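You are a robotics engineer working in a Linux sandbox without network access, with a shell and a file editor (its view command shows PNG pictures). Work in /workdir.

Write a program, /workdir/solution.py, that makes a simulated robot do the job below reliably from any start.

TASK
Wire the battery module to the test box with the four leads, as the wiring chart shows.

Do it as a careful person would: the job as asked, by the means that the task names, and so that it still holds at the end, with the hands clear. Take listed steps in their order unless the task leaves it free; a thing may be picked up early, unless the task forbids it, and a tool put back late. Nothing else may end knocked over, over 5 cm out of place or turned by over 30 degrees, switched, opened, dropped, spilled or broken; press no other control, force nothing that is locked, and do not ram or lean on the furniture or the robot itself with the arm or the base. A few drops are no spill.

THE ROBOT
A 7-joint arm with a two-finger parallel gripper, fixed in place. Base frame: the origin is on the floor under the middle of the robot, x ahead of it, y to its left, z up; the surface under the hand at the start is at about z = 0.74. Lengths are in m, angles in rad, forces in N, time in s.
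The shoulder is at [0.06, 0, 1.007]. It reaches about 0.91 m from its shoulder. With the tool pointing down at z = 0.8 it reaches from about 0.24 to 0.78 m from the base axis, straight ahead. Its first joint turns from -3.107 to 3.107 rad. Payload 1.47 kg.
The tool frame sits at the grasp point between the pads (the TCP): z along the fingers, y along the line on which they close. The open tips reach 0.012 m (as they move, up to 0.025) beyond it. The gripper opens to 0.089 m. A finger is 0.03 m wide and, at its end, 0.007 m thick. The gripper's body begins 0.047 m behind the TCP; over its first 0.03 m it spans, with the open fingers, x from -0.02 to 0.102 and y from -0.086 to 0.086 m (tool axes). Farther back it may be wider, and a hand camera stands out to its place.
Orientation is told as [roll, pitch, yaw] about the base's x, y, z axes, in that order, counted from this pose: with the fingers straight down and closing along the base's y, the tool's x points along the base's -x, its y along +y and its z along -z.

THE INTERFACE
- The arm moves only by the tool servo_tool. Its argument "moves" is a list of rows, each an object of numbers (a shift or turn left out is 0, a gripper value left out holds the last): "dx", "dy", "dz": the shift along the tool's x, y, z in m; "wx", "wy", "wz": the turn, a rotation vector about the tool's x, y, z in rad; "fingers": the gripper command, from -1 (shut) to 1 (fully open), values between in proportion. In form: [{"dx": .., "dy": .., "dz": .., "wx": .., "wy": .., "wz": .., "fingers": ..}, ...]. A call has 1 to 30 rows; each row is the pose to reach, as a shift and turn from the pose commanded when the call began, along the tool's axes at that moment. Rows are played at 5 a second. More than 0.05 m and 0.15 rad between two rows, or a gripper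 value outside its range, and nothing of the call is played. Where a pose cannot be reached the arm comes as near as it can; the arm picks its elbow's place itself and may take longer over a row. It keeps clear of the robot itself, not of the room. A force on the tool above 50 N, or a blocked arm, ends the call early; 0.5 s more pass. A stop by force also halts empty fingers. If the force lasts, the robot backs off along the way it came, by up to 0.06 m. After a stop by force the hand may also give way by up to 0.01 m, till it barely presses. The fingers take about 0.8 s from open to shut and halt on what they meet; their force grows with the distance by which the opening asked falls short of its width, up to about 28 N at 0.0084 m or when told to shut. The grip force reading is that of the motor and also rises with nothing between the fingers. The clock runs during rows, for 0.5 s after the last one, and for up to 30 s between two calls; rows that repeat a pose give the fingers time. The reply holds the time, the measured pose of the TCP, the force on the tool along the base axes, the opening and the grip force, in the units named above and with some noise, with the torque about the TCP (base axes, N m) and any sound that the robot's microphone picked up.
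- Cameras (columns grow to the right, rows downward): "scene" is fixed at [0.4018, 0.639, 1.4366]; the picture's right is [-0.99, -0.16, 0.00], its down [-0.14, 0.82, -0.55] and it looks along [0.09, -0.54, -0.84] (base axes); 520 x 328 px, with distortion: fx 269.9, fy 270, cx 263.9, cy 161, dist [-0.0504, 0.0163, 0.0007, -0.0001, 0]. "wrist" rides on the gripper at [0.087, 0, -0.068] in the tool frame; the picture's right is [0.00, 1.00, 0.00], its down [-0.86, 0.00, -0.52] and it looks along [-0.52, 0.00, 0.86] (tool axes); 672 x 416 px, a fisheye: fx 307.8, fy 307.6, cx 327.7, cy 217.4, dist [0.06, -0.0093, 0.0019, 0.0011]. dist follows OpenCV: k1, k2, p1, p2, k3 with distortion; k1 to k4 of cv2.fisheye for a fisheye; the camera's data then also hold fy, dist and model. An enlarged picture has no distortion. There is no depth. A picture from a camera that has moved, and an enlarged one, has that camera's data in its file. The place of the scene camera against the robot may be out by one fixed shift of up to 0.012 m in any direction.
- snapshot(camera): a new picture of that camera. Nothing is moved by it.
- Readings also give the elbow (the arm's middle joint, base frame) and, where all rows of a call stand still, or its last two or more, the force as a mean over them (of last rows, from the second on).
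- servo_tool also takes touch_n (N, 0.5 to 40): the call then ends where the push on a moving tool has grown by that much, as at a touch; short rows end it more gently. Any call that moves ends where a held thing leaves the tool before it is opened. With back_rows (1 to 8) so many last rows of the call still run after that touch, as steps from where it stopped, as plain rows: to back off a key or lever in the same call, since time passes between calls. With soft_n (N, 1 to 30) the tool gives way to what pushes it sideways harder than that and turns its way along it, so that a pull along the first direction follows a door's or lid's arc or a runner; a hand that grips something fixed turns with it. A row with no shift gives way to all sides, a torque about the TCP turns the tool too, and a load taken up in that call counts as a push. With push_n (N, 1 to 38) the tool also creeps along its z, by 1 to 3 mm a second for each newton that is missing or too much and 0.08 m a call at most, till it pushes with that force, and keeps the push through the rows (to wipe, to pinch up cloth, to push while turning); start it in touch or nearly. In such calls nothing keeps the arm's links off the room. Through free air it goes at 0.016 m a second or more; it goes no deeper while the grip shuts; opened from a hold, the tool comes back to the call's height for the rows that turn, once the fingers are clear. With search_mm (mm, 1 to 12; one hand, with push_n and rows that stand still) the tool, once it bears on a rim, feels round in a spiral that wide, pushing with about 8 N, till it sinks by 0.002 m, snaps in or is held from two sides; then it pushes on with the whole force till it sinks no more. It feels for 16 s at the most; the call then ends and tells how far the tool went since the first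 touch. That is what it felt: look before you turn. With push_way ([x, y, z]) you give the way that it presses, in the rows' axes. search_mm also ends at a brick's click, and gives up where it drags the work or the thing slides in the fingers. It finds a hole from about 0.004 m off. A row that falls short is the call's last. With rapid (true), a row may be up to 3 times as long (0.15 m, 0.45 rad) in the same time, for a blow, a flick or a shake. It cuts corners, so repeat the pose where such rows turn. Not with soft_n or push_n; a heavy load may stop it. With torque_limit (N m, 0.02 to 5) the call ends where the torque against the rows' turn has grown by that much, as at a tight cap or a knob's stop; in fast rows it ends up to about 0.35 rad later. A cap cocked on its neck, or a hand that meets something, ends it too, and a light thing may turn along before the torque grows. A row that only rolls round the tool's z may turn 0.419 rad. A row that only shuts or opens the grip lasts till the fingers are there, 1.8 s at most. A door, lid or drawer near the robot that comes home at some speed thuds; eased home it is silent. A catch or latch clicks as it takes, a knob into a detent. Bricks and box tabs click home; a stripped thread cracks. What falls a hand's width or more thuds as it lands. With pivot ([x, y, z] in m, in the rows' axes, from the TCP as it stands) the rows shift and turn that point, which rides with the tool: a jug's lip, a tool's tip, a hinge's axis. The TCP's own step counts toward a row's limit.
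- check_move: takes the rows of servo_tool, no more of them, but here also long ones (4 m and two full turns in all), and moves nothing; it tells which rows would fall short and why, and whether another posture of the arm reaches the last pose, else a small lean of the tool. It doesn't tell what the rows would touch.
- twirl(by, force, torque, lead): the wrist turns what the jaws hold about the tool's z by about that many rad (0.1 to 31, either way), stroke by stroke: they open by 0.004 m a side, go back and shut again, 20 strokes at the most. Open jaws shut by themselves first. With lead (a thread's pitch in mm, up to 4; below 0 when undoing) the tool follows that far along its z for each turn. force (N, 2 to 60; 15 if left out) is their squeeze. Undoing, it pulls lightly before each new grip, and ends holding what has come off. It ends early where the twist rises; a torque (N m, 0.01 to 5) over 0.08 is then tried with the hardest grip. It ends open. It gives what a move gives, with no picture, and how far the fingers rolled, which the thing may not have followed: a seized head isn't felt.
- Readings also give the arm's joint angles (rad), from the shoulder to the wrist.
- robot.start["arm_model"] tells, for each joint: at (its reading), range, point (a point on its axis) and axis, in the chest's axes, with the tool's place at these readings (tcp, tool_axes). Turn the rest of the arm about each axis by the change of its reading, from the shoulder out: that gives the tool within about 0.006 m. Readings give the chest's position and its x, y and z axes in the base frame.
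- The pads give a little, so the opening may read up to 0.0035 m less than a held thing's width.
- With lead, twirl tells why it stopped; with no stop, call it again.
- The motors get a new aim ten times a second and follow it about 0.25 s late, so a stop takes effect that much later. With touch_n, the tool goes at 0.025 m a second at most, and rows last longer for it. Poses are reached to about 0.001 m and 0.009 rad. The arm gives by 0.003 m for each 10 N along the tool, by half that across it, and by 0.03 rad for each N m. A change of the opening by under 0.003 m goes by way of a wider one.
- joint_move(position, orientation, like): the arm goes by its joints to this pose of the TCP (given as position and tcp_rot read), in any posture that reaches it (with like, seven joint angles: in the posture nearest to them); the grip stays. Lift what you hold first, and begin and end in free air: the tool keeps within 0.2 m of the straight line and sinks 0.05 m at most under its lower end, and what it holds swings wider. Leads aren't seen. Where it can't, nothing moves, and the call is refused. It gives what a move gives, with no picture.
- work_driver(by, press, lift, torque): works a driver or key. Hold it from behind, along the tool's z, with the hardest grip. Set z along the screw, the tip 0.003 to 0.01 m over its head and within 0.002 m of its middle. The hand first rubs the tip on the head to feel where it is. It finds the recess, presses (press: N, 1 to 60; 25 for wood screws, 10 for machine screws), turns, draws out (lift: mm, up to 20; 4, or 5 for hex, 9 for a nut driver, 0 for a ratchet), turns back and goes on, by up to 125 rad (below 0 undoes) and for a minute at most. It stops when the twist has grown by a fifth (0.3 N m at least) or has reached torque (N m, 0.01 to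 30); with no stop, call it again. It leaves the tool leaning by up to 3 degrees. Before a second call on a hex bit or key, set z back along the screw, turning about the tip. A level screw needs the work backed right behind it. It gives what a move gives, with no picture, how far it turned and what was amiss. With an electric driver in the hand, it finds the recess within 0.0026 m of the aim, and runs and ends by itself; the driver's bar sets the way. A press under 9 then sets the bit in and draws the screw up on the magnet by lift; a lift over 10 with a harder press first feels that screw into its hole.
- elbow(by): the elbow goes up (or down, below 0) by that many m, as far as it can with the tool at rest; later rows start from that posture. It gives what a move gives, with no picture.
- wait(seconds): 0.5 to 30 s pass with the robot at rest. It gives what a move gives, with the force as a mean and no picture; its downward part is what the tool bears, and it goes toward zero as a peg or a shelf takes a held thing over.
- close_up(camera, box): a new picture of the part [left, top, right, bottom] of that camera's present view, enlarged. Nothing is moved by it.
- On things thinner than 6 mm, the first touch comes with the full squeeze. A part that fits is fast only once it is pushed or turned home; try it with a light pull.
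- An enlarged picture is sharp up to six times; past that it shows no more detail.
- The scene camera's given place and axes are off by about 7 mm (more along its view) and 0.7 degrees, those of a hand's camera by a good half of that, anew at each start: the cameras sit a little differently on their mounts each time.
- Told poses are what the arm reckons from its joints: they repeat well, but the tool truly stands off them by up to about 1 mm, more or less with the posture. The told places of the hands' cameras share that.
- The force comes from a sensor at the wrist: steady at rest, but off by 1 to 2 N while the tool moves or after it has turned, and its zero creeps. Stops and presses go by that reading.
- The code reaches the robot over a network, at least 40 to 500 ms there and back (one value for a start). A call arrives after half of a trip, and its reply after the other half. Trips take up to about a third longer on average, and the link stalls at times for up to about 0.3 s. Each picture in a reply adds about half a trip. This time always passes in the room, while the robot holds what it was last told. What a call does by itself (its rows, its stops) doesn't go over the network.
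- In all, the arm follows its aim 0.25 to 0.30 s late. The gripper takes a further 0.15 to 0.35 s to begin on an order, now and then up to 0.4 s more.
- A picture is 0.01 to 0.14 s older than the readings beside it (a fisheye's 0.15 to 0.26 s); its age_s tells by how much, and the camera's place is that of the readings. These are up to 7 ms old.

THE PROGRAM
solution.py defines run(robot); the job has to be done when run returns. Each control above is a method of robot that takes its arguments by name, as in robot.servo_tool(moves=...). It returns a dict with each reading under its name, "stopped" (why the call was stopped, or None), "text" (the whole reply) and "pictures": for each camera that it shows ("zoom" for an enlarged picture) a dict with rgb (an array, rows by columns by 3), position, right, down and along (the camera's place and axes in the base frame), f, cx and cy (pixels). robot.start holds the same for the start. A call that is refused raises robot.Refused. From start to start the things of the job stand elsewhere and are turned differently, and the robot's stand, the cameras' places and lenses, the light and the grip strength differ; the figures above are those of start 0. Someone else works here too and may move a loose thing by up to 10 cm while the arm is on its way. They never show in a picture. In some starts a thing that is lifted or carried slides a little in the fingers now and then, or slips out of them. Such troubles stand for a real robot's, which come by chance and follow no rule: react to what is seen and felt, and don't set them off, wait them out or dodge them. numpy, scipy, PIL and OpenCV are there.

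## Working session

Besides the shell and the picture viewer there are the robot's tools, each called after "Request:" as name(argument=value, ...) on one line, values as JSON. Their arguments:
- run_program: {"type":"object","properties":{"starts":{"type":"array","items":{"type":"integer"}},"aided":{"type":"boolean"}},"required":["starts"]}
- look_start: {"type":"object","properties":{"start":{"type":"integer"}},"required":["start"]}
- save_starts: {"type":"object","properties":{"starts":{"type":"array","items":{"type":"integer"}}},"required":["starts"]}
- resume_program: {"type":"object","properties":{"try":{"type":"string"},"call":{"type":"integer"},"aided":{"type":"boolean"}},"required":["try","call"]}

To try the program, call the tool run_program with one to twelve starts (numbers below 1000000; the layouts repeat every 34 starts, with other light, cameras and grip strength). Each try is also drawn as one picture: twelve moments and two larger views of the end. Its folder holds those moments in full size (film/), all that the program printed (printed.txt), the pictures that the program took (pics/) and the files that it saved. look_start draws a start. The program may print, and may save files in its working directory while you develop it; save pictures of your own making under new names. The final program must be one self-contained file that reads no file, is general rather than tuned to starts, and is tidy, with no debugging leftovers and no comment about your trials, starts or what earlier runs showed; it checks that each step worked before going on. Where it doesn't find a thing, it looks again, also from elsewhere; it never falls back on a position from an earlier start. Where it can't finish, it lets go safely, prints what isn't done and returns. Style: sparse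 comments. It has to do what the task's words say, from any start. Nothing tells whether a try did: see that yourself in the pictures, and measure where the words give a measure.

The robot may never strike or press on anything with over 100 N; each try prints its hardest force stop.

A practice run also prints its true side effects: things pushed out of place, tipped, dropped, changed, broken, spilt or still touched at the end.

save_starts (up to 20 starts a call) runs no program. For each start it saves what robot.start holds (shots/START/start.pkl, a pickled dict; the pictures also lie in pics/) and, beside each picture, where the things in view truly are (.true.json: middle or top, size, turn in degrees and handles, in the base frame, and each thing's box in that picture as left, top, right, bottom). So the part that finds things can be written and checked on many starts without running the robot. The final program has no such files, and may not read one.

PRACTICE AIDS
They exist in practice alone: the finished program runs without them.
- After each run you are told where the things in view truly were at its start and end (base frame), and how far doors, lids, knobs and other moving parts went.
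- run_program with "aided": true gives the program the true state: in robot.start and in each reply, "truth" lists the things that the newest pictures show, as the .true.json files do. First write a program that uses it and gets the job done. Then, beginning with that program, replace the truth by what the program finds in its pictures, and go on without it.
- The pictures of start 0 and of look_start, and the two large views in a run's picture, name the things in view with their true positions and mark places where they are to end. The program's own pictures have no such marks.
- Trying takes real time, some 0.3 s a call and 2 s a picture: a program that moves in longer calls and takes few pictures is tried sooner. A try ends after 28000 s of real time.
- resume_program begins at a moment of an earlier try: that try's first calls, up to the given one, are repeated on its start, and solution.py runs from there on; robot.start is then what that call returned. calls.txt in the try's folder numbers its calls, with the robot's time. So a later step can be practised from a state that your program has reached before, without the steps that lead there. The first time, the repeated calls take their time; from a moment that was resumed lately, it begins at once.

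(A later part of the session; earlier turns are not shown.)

View /workdir/dev/img/m0.png

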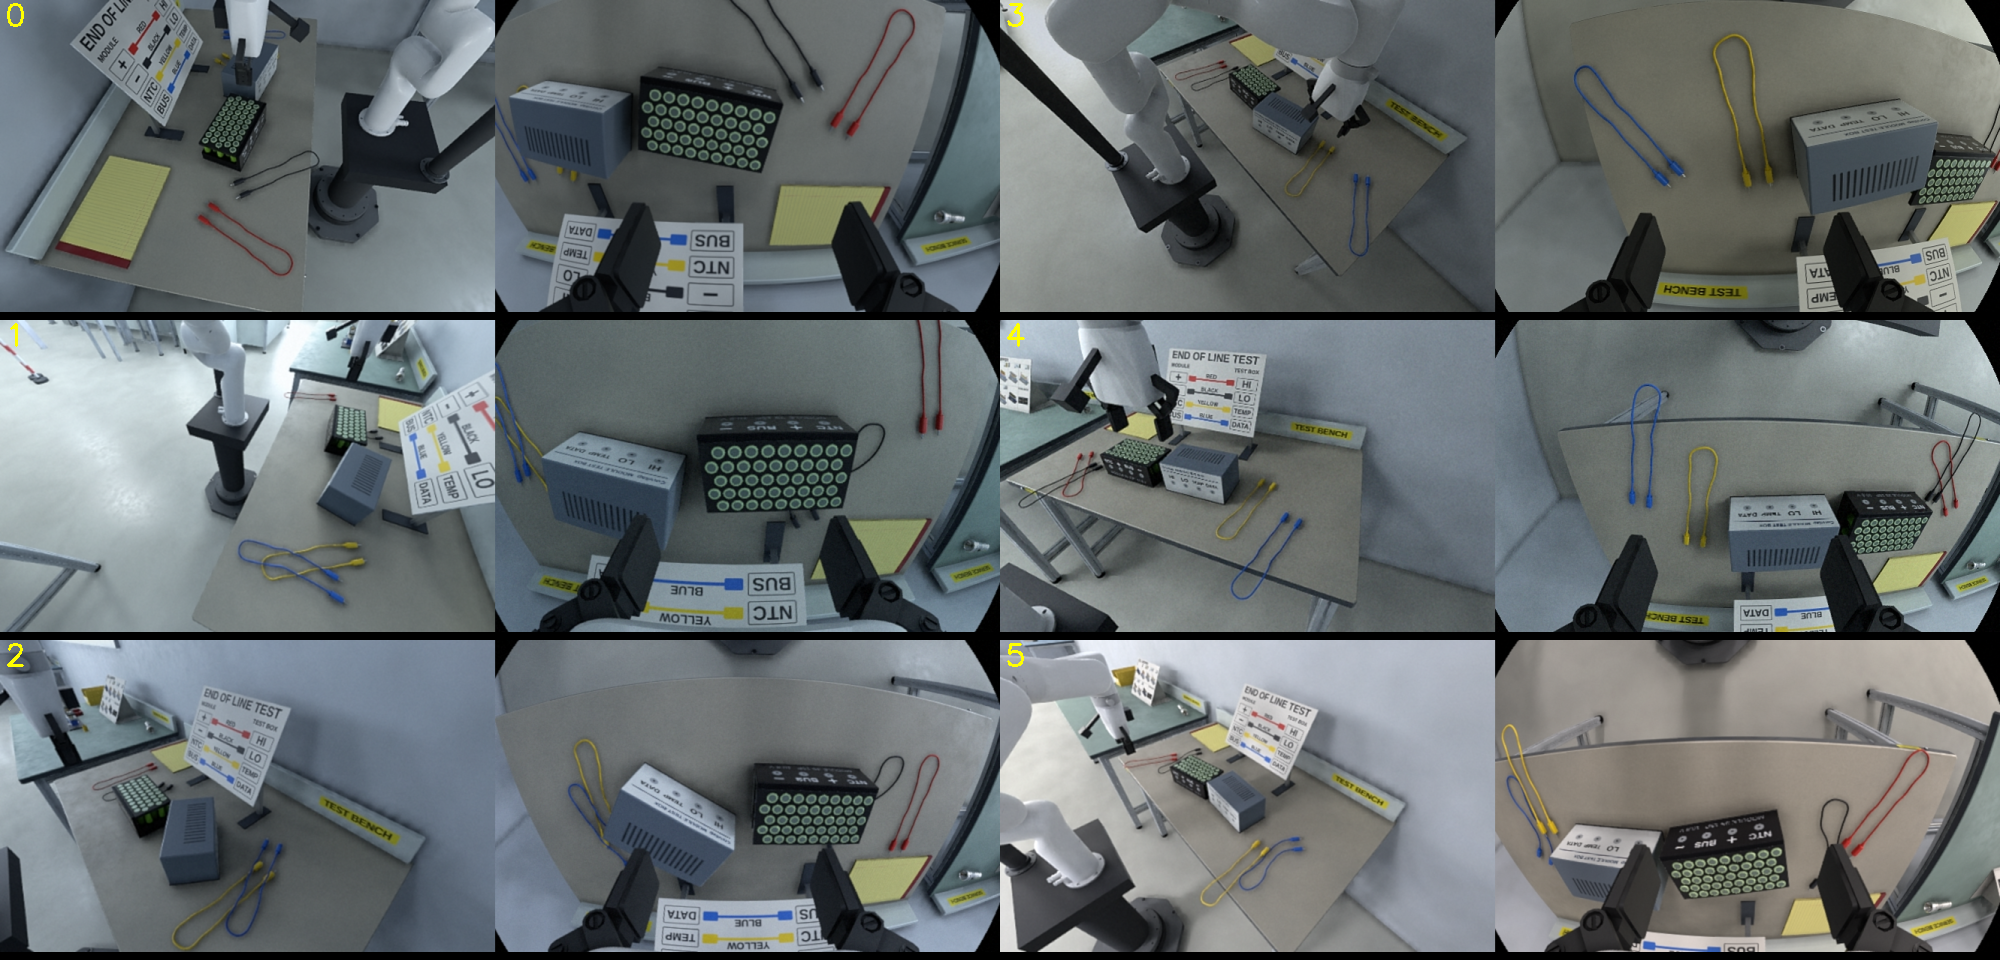

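View /workdir/dev/img/m6.png

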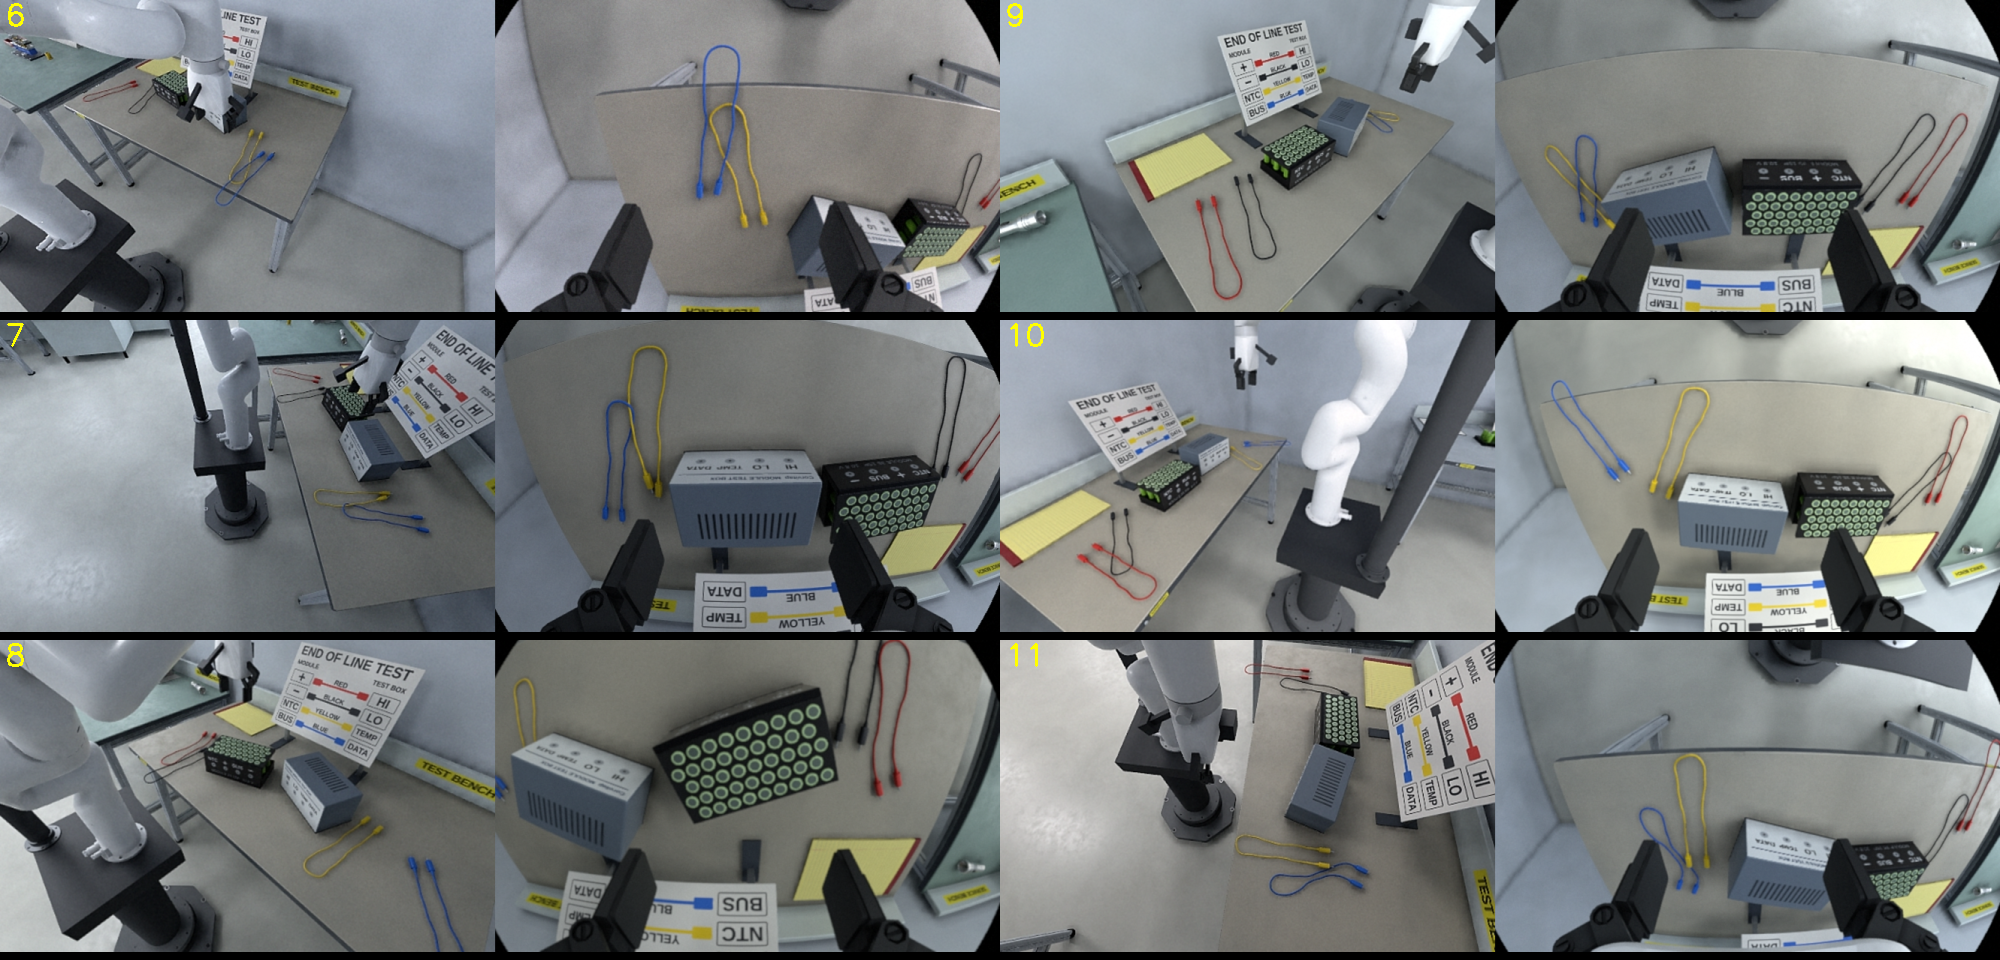

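View /workdir/dev/img/m12.png

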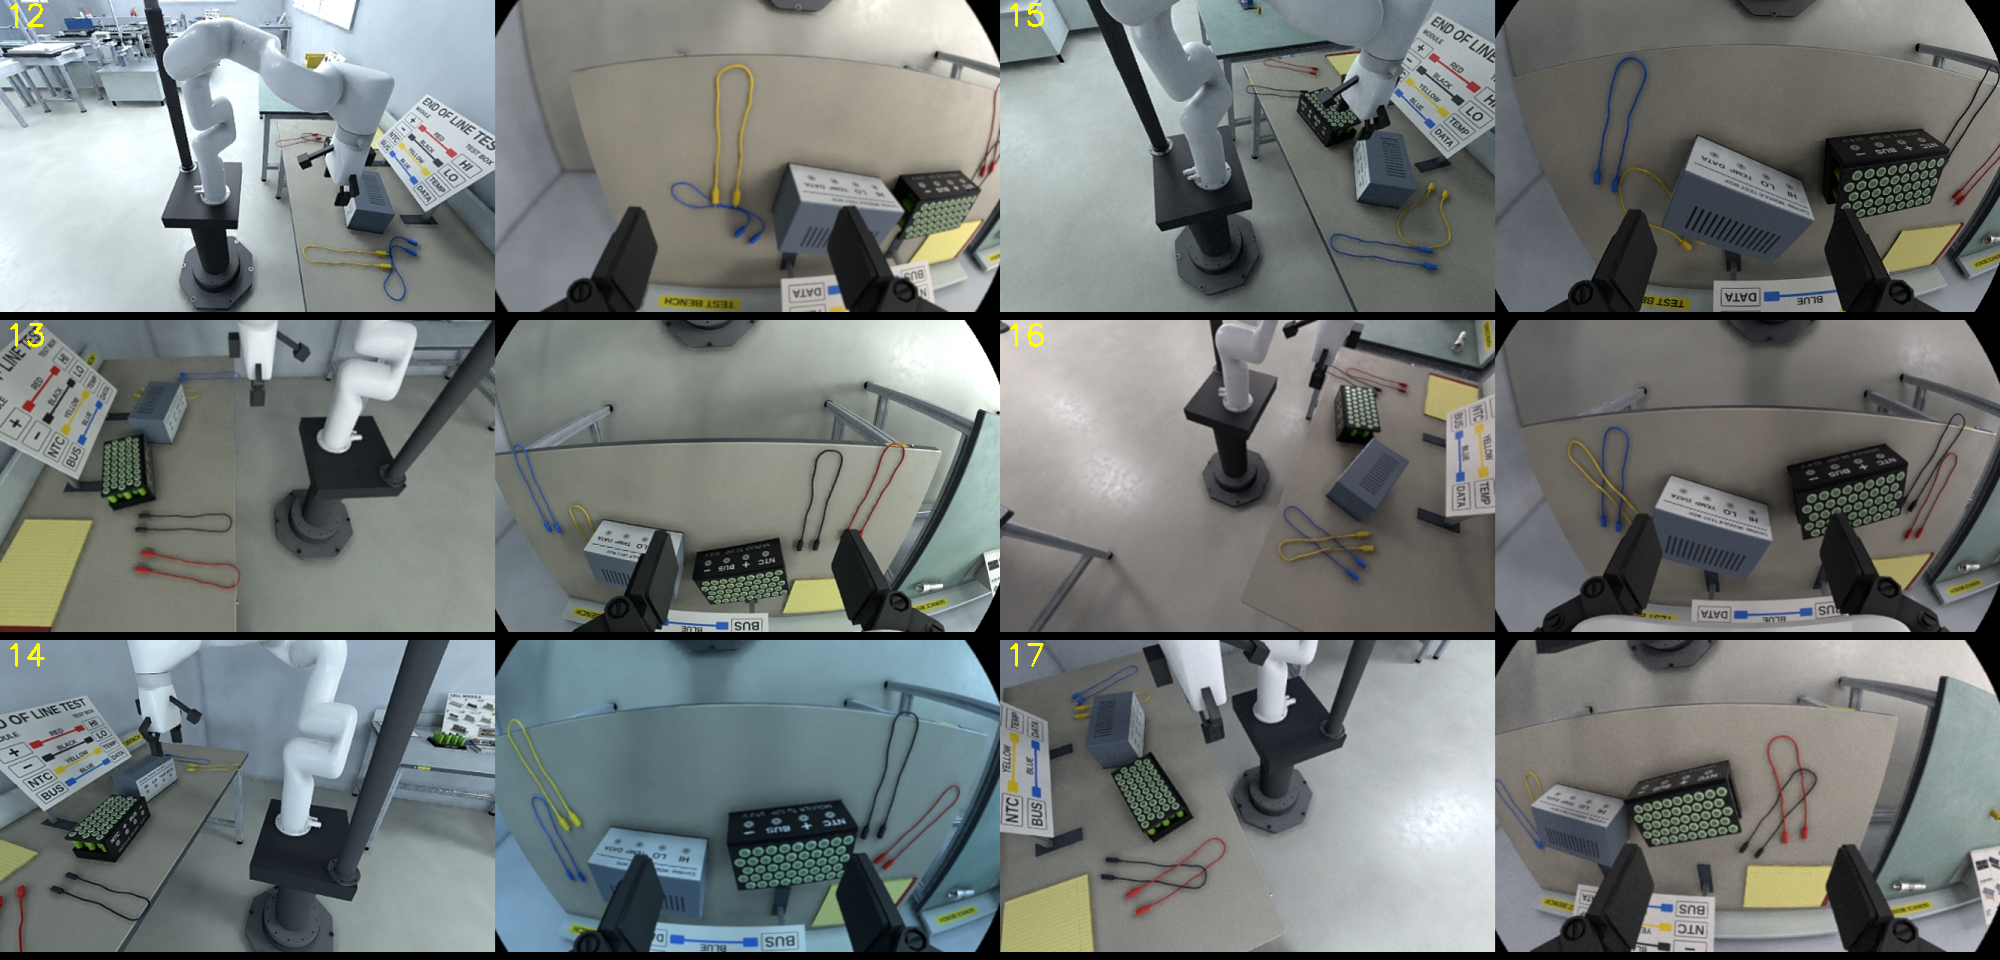

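View /workdir/dev/img/m18.png

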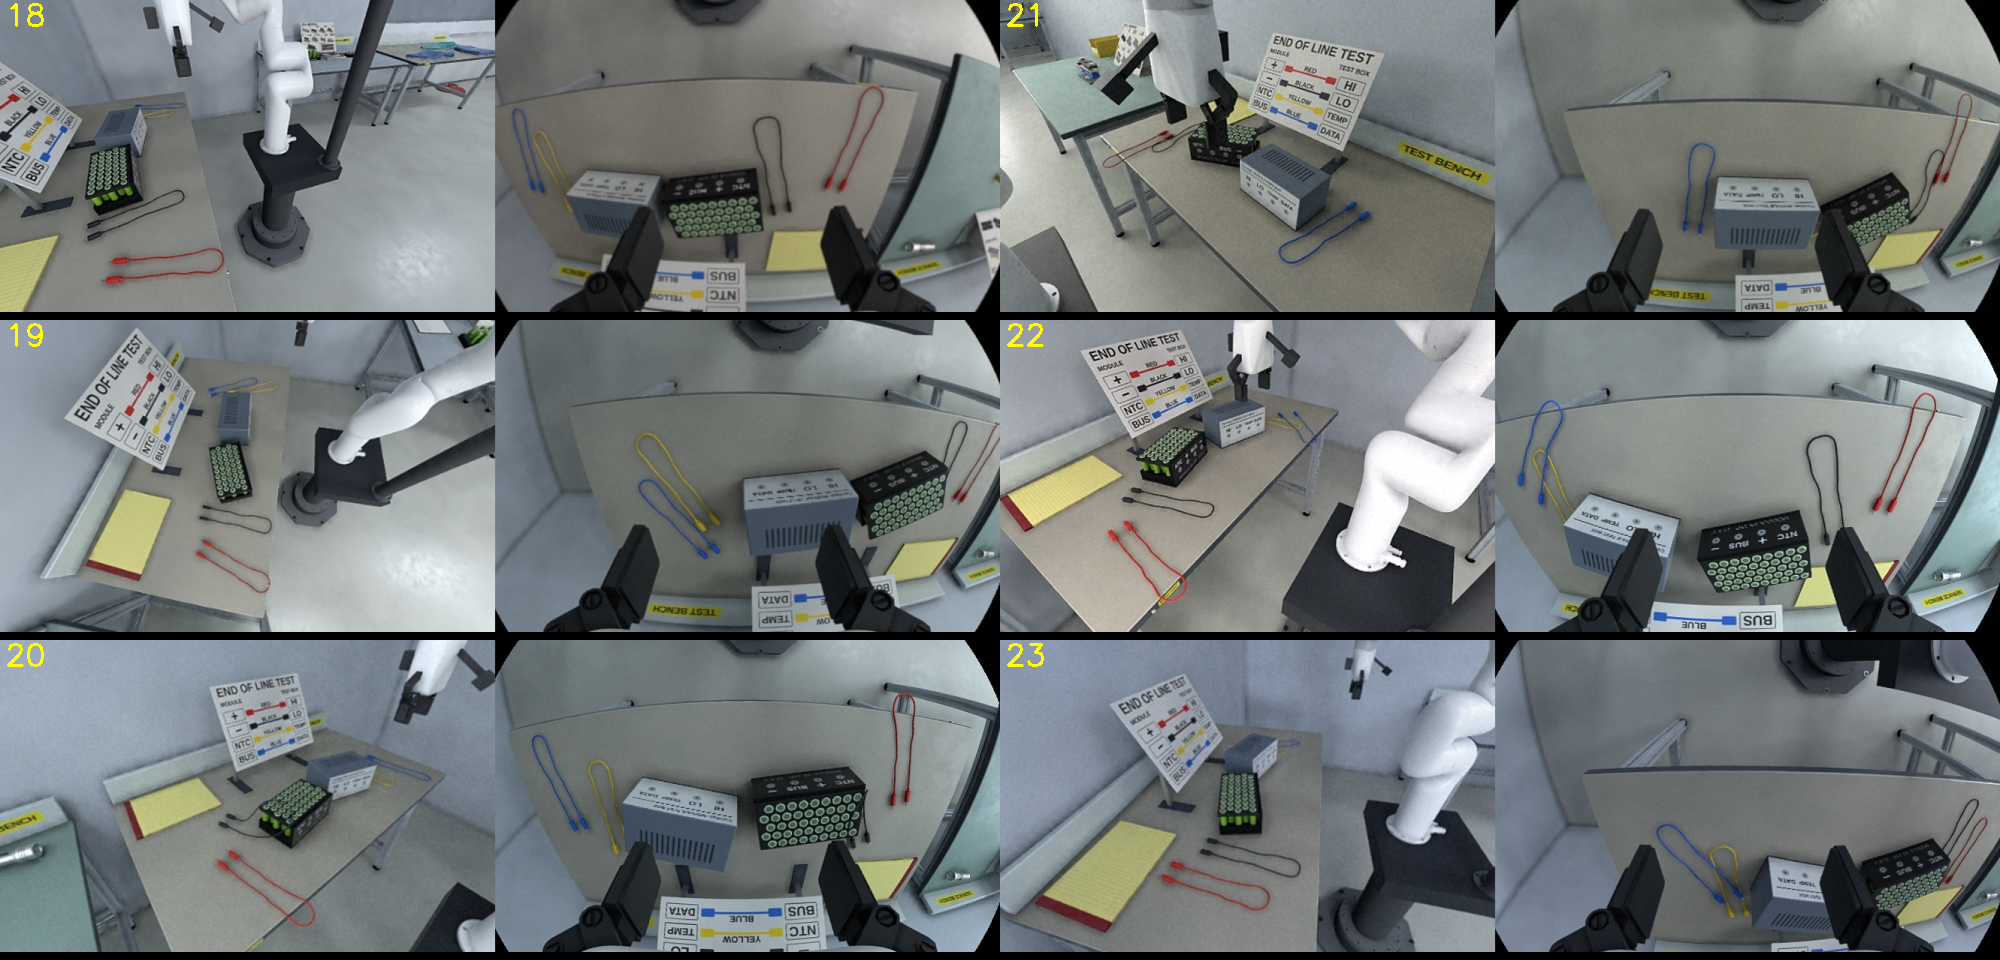

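View /workdir/dev/img/m24.png

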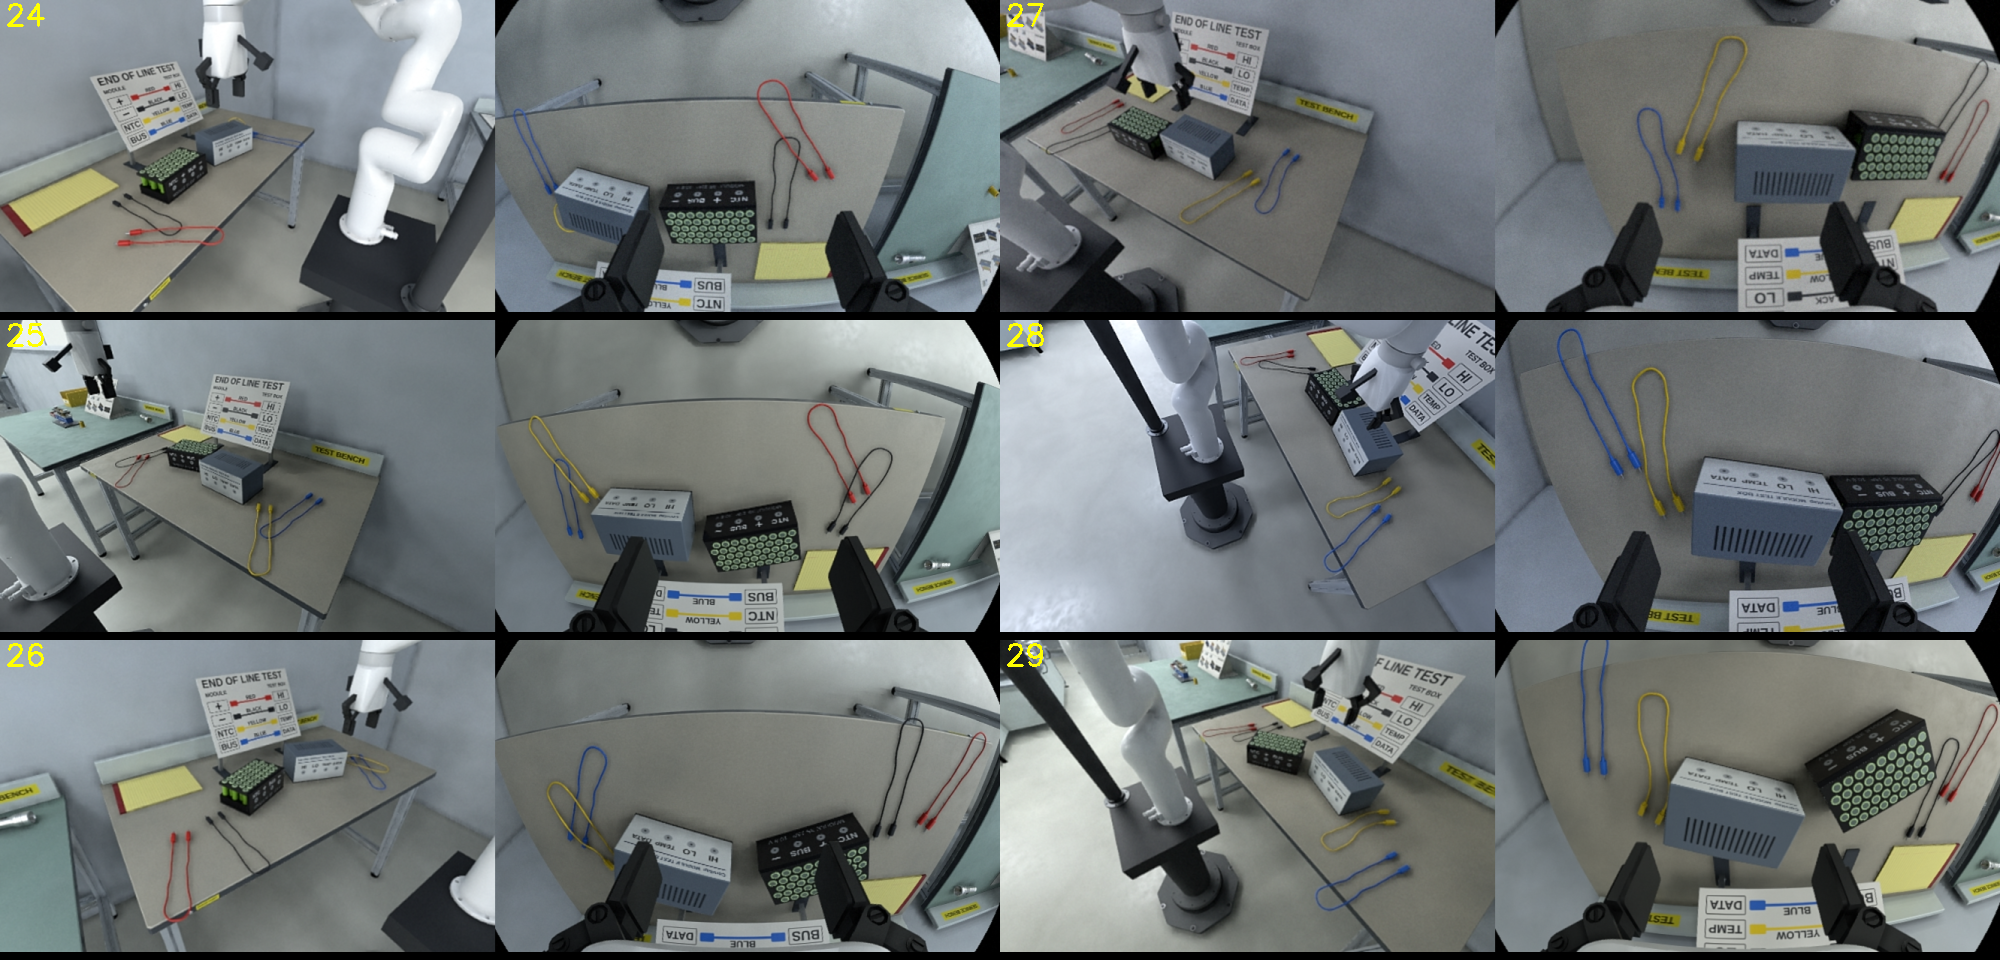

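View /workdir/dev/img/m30.png

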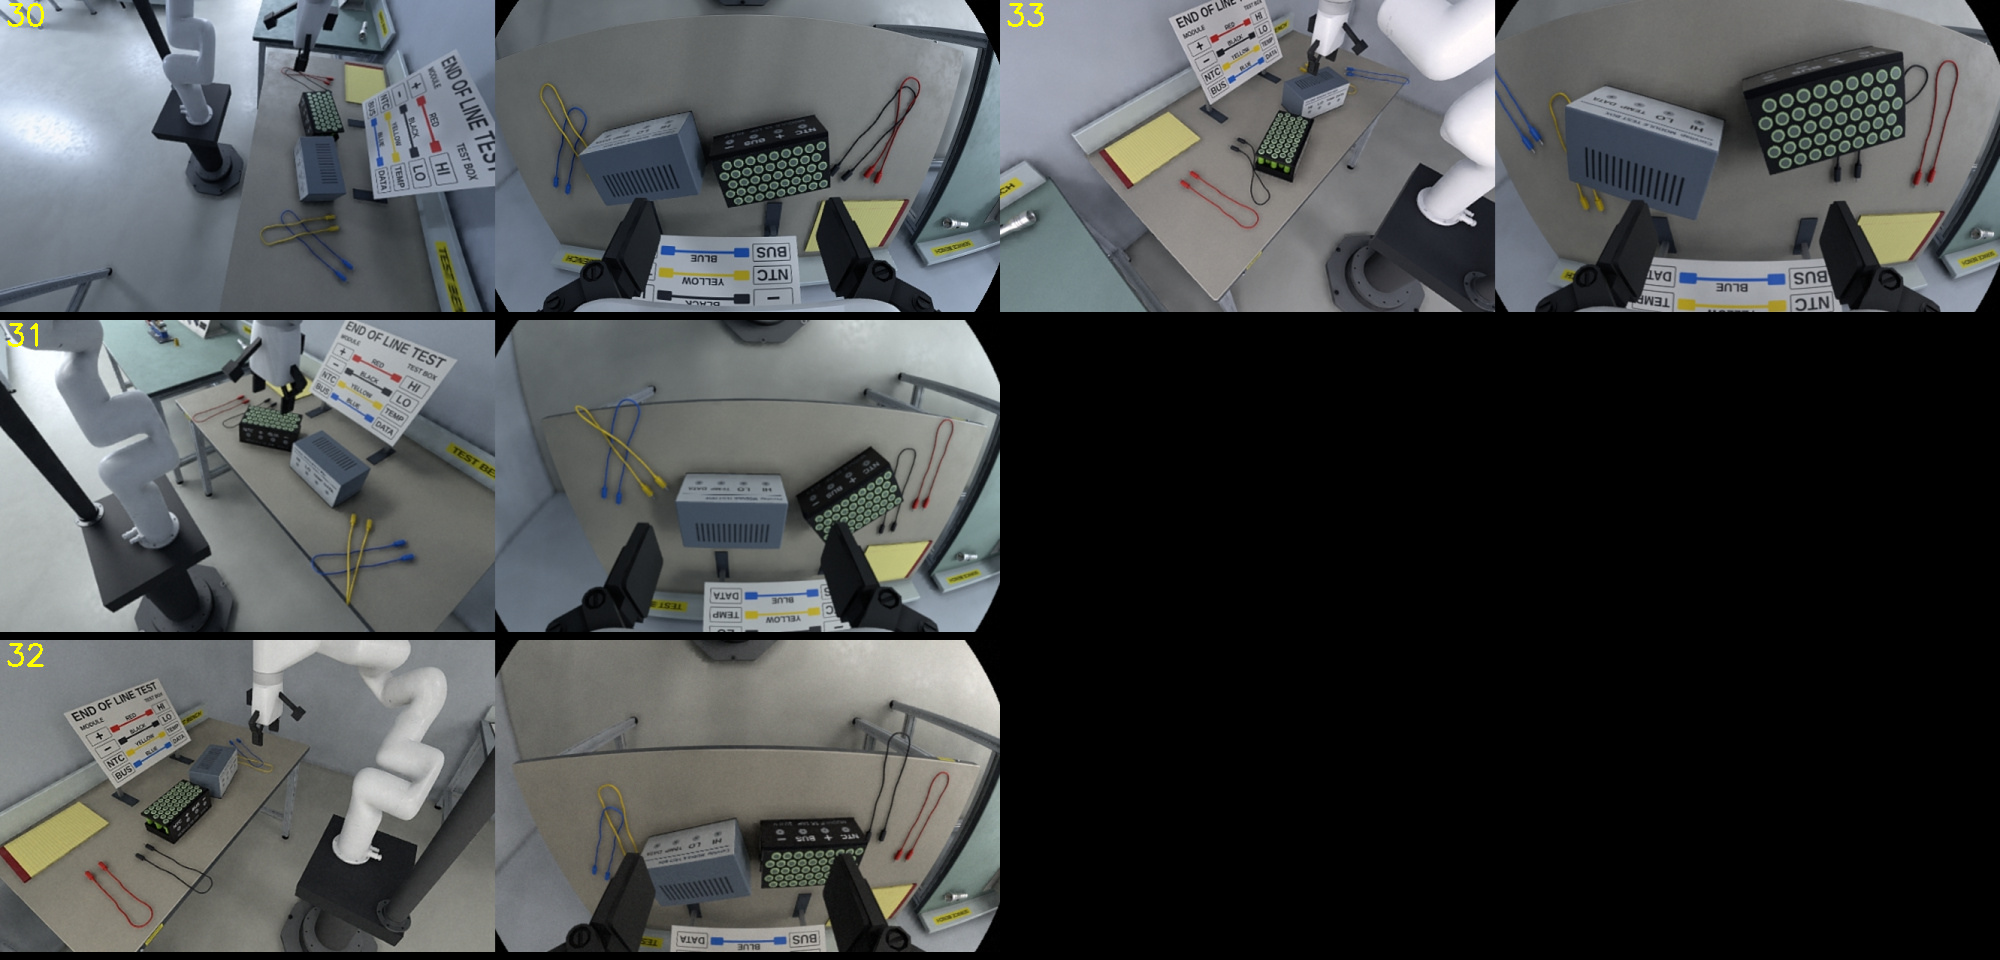

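```bash
cd /workdir; cat > dev/base.py <<'E'
import pickle, time
import numpy as np, cv2
from scipy.spatial.transform import Rotation as Rot
R0 = np.diag([-1.0, 1.0, -1.0])
def rot_of(r): return Rot.from_euler('xyz', r).as_matrix() @ R0
def tool(yaw, lean=0.0): return Rot.from_euler('xyz', [0, -lean, yaw]).as_matrix() @ R0
class Arm:
    def __init__(s, robot):
        s.robot = robot; s.take(robot.start); s.cp, s.cR = s.p.copy(), s.R.copy(); s.n=0
    def take(s, r):
        s.last = r
        if 'position' in r:
            s.p = np.array(r['position']); s.R = rot_of(r['tcp_rot'])
        return r
    def go(s, p, R=None, step=0.04, turn=0.12, fingers=None, hold=0, **kw):
        R = s.cR if R is None else R
        p = np.array(p, float)
        while True:
            d = s.cR.T @ (p - s.cp); w = Rot.from_matrix(s.cR.T @ R).as_rotvec()
            n = max(1, int(np.ceil(max(np.linalg.norm(d) / step, np.linalg.norm(w) / turn))))
            m = min(n, 30-hold)
            rows = [dict(zip(('dx','dy','dz','wx','wy','wz'), map(float, np.r_[d, w] * (i + 1) / n))) for i in range(m)]
            if m == n: rows += [dict(rows[-1]) for _ in range(hold)]
            if fingers is not None:
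                for r in rows: r['fingers'] = float(fingers)
            t=time.time()
            r = s.take(s.robot.servo_tool(moves=rows, **kw))
            print('go', r['time_s'], round(time.time()-t,1), r['position'], r['tcp_rot'], 'F', r['force'], 'op', r['opening'], r['grasp_force'], r['stopped'], list(r.get('pictures',{})))
            if r['stopped']:
                s.cp, s.cR = s.p.copy(), s.R.copy(); return r
            s.cp = s.cp + s.cR @ d * m / n; s.cR = s.cR @ Rot.from_rotvec(w * m / n).as_matrix()
            if m == n: return r
    def save(s, r, name):
        pickle.dump(dict(r), open(name + '.pkl', 'wb'))
    def snap(s, name, cam='wrist'):
        t=time.time(); r = s.robot.snapshot(camera=cam); s.save(r, name); print('snap',name,round(time.time()-t,1)); return r
    def zoom(s, name, box, cam='wrist'):
        t=time.time(); r = s.robot.close_up(camera=cam, box=box); s.save(r, name); print('zoom',name,round(time.time()-t,1)); return r
E
cat dev/base.py > solution.py; cat >> solution.py <<'E'
def run(robot):
    a = Arm(robot)
    print(robot.start.get('truth'))
    r=a.go([0.45, 0.0, 1.15], tool(0)); print(r['text']); print(r.keys())
    r=a.snap('top'); print(r['text'], r.keys()); print(r.get('truth'))
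    r=a.zoom('topz', [168,104,504,312]); print(r['text'], {k:(v if k!='rgb' else v.shape) for k,v in r['pictures']['zoom'].items()})
    a.go([0.40, 0.106, 0.88], tool(0.14, 0.3))
    a.snap('mod'); a.zoom('modz',[168,104,504,312])
    a.go([0.40, -0.16, 0.88], tool(0., 0.3))
    a.snap('box'); a.zoom('boxz',[168,104,504,312]); a.zoom('boxz2',[280,150,392,220])
    a.snap('sc','scene')
    a.go([0.40, -0.16, 0.95], tool(0., 0.))
    a.go([0.60, -0.42, 0.88], tool(0., 0.))
    a.snap('pl'); a.zoom('plz',[168,104,504,312])
    for f in (0.5,0,-0.3,-0.5,-0.7,-1):
        a.go(a.cp, fingers=f, hold=3)
        a.snap(f'f{f}')
    a.zoom('scz',[180,100,400,300],'scene')
E
```

```text
(no output)
```

Request:
run_program(starts=[7], aided=true)

```text
start 7: the program ran to its end; ended at 27 s after 28 calls; force stops 0; side effects: none; picture: runs/004_start7/film.png
truly, at the start (base frame, m): red test lead middle [0.407, 0.475, 0.742]; red test plug middle [0.548, 0.417, 0.746], turned -121.0 degrees; red test plug middle [0.526, 0.379, 0.746], turned -121.0 degrees; black test lead middle [0.393, 0.27, 0.742]; black test plug middle [0.54, 0.315, 0.746], turned -81.0 degrees; black test plug middle [0.547, 0.272, 0.746], turned -81.0 degrees; yellow test lead middle [0.43, -0.332, 0.743]; yellow test plug middle [0.589, -0.335, 0.746], turned -100.0 degrees; yellow test plug middle [0.57, -0.353, 0.747], turned -82.0 degrees; blue test lead middle [0.516, -0.415, 0.744]; blue test plug middle [0.661, -0.441, 0.746], turned -104.0 degrees; blue test plug middle [0.657, -0.486, 0.746], turned -113.0 degrees; test box middle [0.57, -0.162, 0.798], turned -89.0 degrees; battery module middle [0.583, 0.106, 0.784], turned -82.0 degrees
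truly, at the end (base frame, m): yellow test lead middle [0.43, -0.332, 0.743]; yellow test plug middle [0.589, -0.335, 0.746], turned -100.0 degrees; yellow test plug middle [0.57, -0.353, 0.747], turned -82.0 degrees; blue test lead middle [0.516, -0.415, 0.744]; blue test plug middle [0.661, -0.441, 0.746], turned -104.0 degrees; blue test plug middle [0.657, -0.486, 0.746], turned -113.0 degrees; test box middle [0.57, -0.162, 0.798], turned -89.0 degrees
ilt': 90, 'foot_top_z': [0.74, 0.753]}, {'name': 'yellow test plug', 'centre': [0.57, -0.353, 0.747], 'size': [0.013, 0.013, 0.054], 'yaw': -82.0, 'tilt': 90, 'foot_top_z': [0.74, 0.753]}, {'name': 'blue test lead', 'centre': [0.516, -0.415, 0.744], 'corners': [[0.407, -0.396, 0.749], [0.634, -0.477, 0.746], [0.637, -0.435, 0.746], [0.419, -0.36, 0.746]], 'top_z': 0.749}, {'name': 'blue test plug', 'centre': [0.661, -0.441, 0.746], 'size': [0.013, 0.013, 0.054], 'yaw': -104.0, 'tilt': 90, 'foot_top_z': [0.74, 0.753]}, {'name': 'blue test plug', 'centre': [0.657, -0.486, 0.746], 'size': [0.013, 0.013, 0.054], 'yaw': -113.0, 'tilt': 90, 'foot_top_z': [0.74, 0.753]}, {'name': 'battery module', 'centre': [0.583, 0.106, 0.784], 'size': [0.22, 0.13, 0.088], 'yaw': -82.0, 'tilt': 0, 'foot_top_z': [0.74, 0.828]}, {'name': 'test box', 'centre': [0.57, -0.162, 0.798], 'size': [0.22, 0.13, 0.115], 'yaw': -89.0, 'tilt': 0, 'foot_top_z': [0.74, 0.855]}]
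zoom topz 1.7
1.75 times; it has an f, cx and cy of its own {'position': array([ 3.6350e-01, -4.0000e-04,  1.2185e+00]), 'right': array([-2.e-03,  1.e+00, -2.e-04]), 'down': array([0.8561, 0.0018, 0.5167]), 'along': array([ 5.167e-01,  8.000e-04, -8.561e-01]), 'f': 540.0, 'cx': 316.0, 'cy': 356.1, 'age_s': 0.244, 'rgb': (672, 672, 3)}
go 4.6 1.1 [0.3997, 0.1054, 0.8797] [0.002, -0.297, 0.141] F [-0.3, -0.1, -0.3] op 0.0889 0.2 None []
snap mod 1.6
zoom modz 1.3
go 7.4 1.5 [0.3991, -0.161, 0.88] [-0.002, -0.295, 0.0] F [-0.1, 0.1, 0.1] op 0.0889 0.1 None []
snap box 1.8
zoom boxz 1.3
zoom boxz2 1.1
snap sc 0.7
go 9.8 0.7 [0.3994, -0.1603, 0.9493] [-0.002, -0.003, 0.002] F [-0.2, 0.1, -0.3] op 0.0889 0.1 None []
go 12.3 1.4 [0.6004, -0.4203, 0.8801] [0.002, -0.002, 0.002] F [-0.1, 0.2, 0.2] op 0.0889 0.0 None []
snap pl 1.5
zoom plz 1.3
go 15.0 1.3 [0.5998, -0.4201, 0.8798] [0.0, -0.004, 0.002] F [0.0, 0.1, -0.1] op 0.0669 0.0 None []
snap f0.5 1.7
go 17.4 1.2 [0.5998, -0.4201, 0.8798] [0.0, -0.004, 0.002] F [-0.2, 0.4, -0.2] op 0.0449 0.1 None []
snap f0 1.5
go 19.6 0.9 [0.5998, -0.4201, 0.8798] [0.0, -0.004, 0.002] F [-0.3, 0.2, -0.4] op 0.0308 0.1 None []
snap f-0.3 1.4
go 21.9 1.2 [0.5998, -0.4201, 0.8798] [0.0, -0.004, 0.002] F [-0.3, 0.3, -0.3] op 0.022 0.1 None []
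snap f-0.5 1.7
go 23.9 0.9 [0.5998, -0.4201, 0.8798] [0.0, -0.004, 0.002] F [-0.2, 0.3, -0.3] op 0.0128 0.0 None []
snap f-0.7 1.3
go 26.2 1.1 [0.5998, -0.4201, 0.8798] [0.0, -0.004, 0.002] F [-0.4, 0.3, 0.1] op 0.0 17.7 None []
snap f-1 1.4
zoom scz 0.7
```

```bash
cd /workdir; ls runs/004_start7 runs/004_start7/pics; cut -c1-400 runs/004_start7/printed.txt | head -30; cat runs/004_start7/calls.txt | head; cat > dev/show.py <<'E'
import sys,cv2,numpy as np
def mont(files,out,cols=3,h=None):
    ims=[cv2.imread(f) if isinstance(f,str) else f for f in files]
    if h: ims=[cv2.resize(i,(int(i.shape[1]*h/i.shape[0]),h),interpolation=cv2.INTER_AREA) for i in ims]
    H=max(i.shape[0] for i in ims);W=max(i.shape[1] for i in ims)
    rows=(len(ims)+cols-1)//cols
    m=np.zeros((rows*H,min(cols,len(ims))*W,3),np.uint8)
    for k,i in enumerate(ims):
        y,x=k//cols*H,k%cols*W; m[y:y+i.shape[0],x:x+i.shape[1]]=i
        if isinstance(files[k],str): cv2.putText(m,files[k].split('/')[-1][:-4],(x+3,y+14),0,0.5,(0,255,255),1)
    cv2.imwrite(out,m)
if __name__=='__main__':
    mont(sys.argv[3:],'/workdir/dev/img/o.png',int(sys.argv[1]),int(sys.argv[2]) or None)
E
python3 dev/show.py 3 0 $(ls runs/004_start7/pics/*.png | sed -n '3,11p')
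```

```text
runs/004_start7:
box.pkl
boxz.pkl
boxz2.pkl
calls.txt
f-0.3.pkl
f-0.5.pkl
f-0.7.pkl
f-1.pkl
f0.5.pkl
f0.pkl
film
film.png
mod.pkl
modz.pkl
pics
pl.pkl
plz.pkl
printed.txt
sc.pkl
scz.pkl
solution.py
top.pkl
topz.pkl

runs/004_start7/pics:
000_scene.json
000_scene.png
000_wrist.json
000_wrist.png
002_wrist.json
002_wrist.png
003_zoom.json
003_zoom.png
005_wrist.json
005_wrist.png
006_zoom.json
006_zoom.png
009_wrist.json
009_wrist.png
010_zoom.json
010_zoom.png
011_zoom.json
011_zoom.png
012_scene.json
012_scene.png
015_wrist.json
015_wrist.png
016_zoom.json
016_zoom.png
019_wrist.json
019_wrist.png
021_wrist.json
021_wrist.png
023_wrist.json
023_wrist.png
026_wrist.json
026_wrist.png
028_wrist.json
028_wrist.png
030_wrist.json
030_wrist.png
031_zoom.json
031_zoom.png
[{'name': 'red test lead', 'centre': [0.407, 0.475, 0.742], 'corners': [[0.306, 0.513, 0.742], [0.504, 0.392, 0.746], [0.527, 0.43, 0.746], [0.325, 0.544, 0.742]], 'top_z': 0.746}, {'name': 'red test plug', 'centre': [0.548, 0.417, 0.746], 'size': [0.013, 0.013, 0.054], 'yaw': -121.0, 'tilt': 90, 'foot_top_z': [0.74, 0.753]}, {'name': 'red test plug', 'centre': [0.526, 0.379, 0.746], 'size': [0.01
go 1.7 1.0 [0.4496, -0.0004, 1.1498] [-0.002, 0.0, 0.002] F [-0.2, -0.1, -0.2] op 0.0889 0.0 None []
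time_s: 1.7
position: [0.4496, -0.0004, 1.1498]
tcp_rot: [-0.002, 0.0, 0.002]
force: [-0.2, -0.1, -0.2]
wrist_torque: [0.02, -0.02, 0.0]
opening: 0.0889
grasp_force: 0.0
joint angles: [-0.564, -0.297, 0.45, 1.784, 0.126, 1.627, 3.018]
elbow: [0.038, 0.0412, 1.301]
joints allow a turn about the tool's z of: [0.0, -6.283]
chest position: [-0.0, 0.0001, 1.0071]
chest axes: [[1.0, 0.0, -0.0001], [0.0, 1.0, 0.0], [0.0001, 0.0, 1.0]]
dict_keys(['stopped', 'text', 'time_s', 'position', 'tcp_rot', 'force', 'wrist_torque', 'opening', 'grasp_force', 'joint angles', 'elbow', "joints allow a turn about the tool's z of", 'chest position', 'chest axes', 'truth', 'pictures'])
snap top 1.8
taken dict_keys(['stopped', 'text', 'taken', 'truth', 'pictures'])
[{'name': 'red test lead', 'centre': [0.407, 0.475, 0.742], 'corners': [[0.306, 0.513, 0.742], [0.504, 0.392, 0.746], [0.527, 0.43, 0.746], [0.325, 0.544, 0.742]], 'top_z': 0.746}, {'name': 'red test plug', 'centre': [0.548, 0.417, 0.746], 'size': [0.013, 0.013, 0.054], 'yaw': -121.0, 'tilt': 90, 'foot_top_z': [0.74, 0.753]}, {'name': 'red test plug', 'centre': [0.526, 0.379, 0.746], 'size': [0.01
zoom topz 1.7
1.75 times; it has an f, cx and cy of its own {'position': array([ 3.6350e-01, -4.0000e-04,  1.2185e+00]), 'right': array([-2.e-03,  1.e+00, -2.e-04]), 'down': array([0.8561, 0.0018, 0.5167]), 'along': array([ 5.167e-01,  8.000e-04, -8.561e-01]), 'f': 540.0, 'cx': 316.0, 'cy': 356.1, 'age_s': 0.244, 'rgb': (672, 672, 3)}
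go 4.6 1.1 [0.3997, 0.1054, 0.8797] [0.002, -0.297, 0.141] F [-0.3, -0.1, -0.3] op 0.0889 0.2 None []
snap mod 1.6
zoom modz 1.3
go 7.4 1.5 [0.3991, -0.161, 0.88] [-0.002, -0.295, 0.0] F [-0.1, 0.1, 0.1] op 0.0889 0.1 None []
snap box 1.8
zoom boxz 1.3
zoom boxz2 1.1
snap sc 0.7
go 9.8 0.7 [0.3994, -0.1603, 0.9493] [-0.002, -0.003, 0.002] F [-0.2, 0.1, -0.3] op 0.0889 0.1 None []
go 12.3 1.4 [0.6004, -0.4203, 0.8801] [0.002, -0.002, 0.002] F [-0.1, 0.2, 0.2] op 0.0889 0.0 None []
1 1.7 s servo_tool
2 1.9 s snapshot
3 2.1 s close_up
4 4.6 s servo_tool
5 4.7 s snapshot
6 5.0 s close_up
7 7.4 s servo_tool
8 7.5 s snapshot
9 7.8 s close_up
10 8.1 s close_up
```

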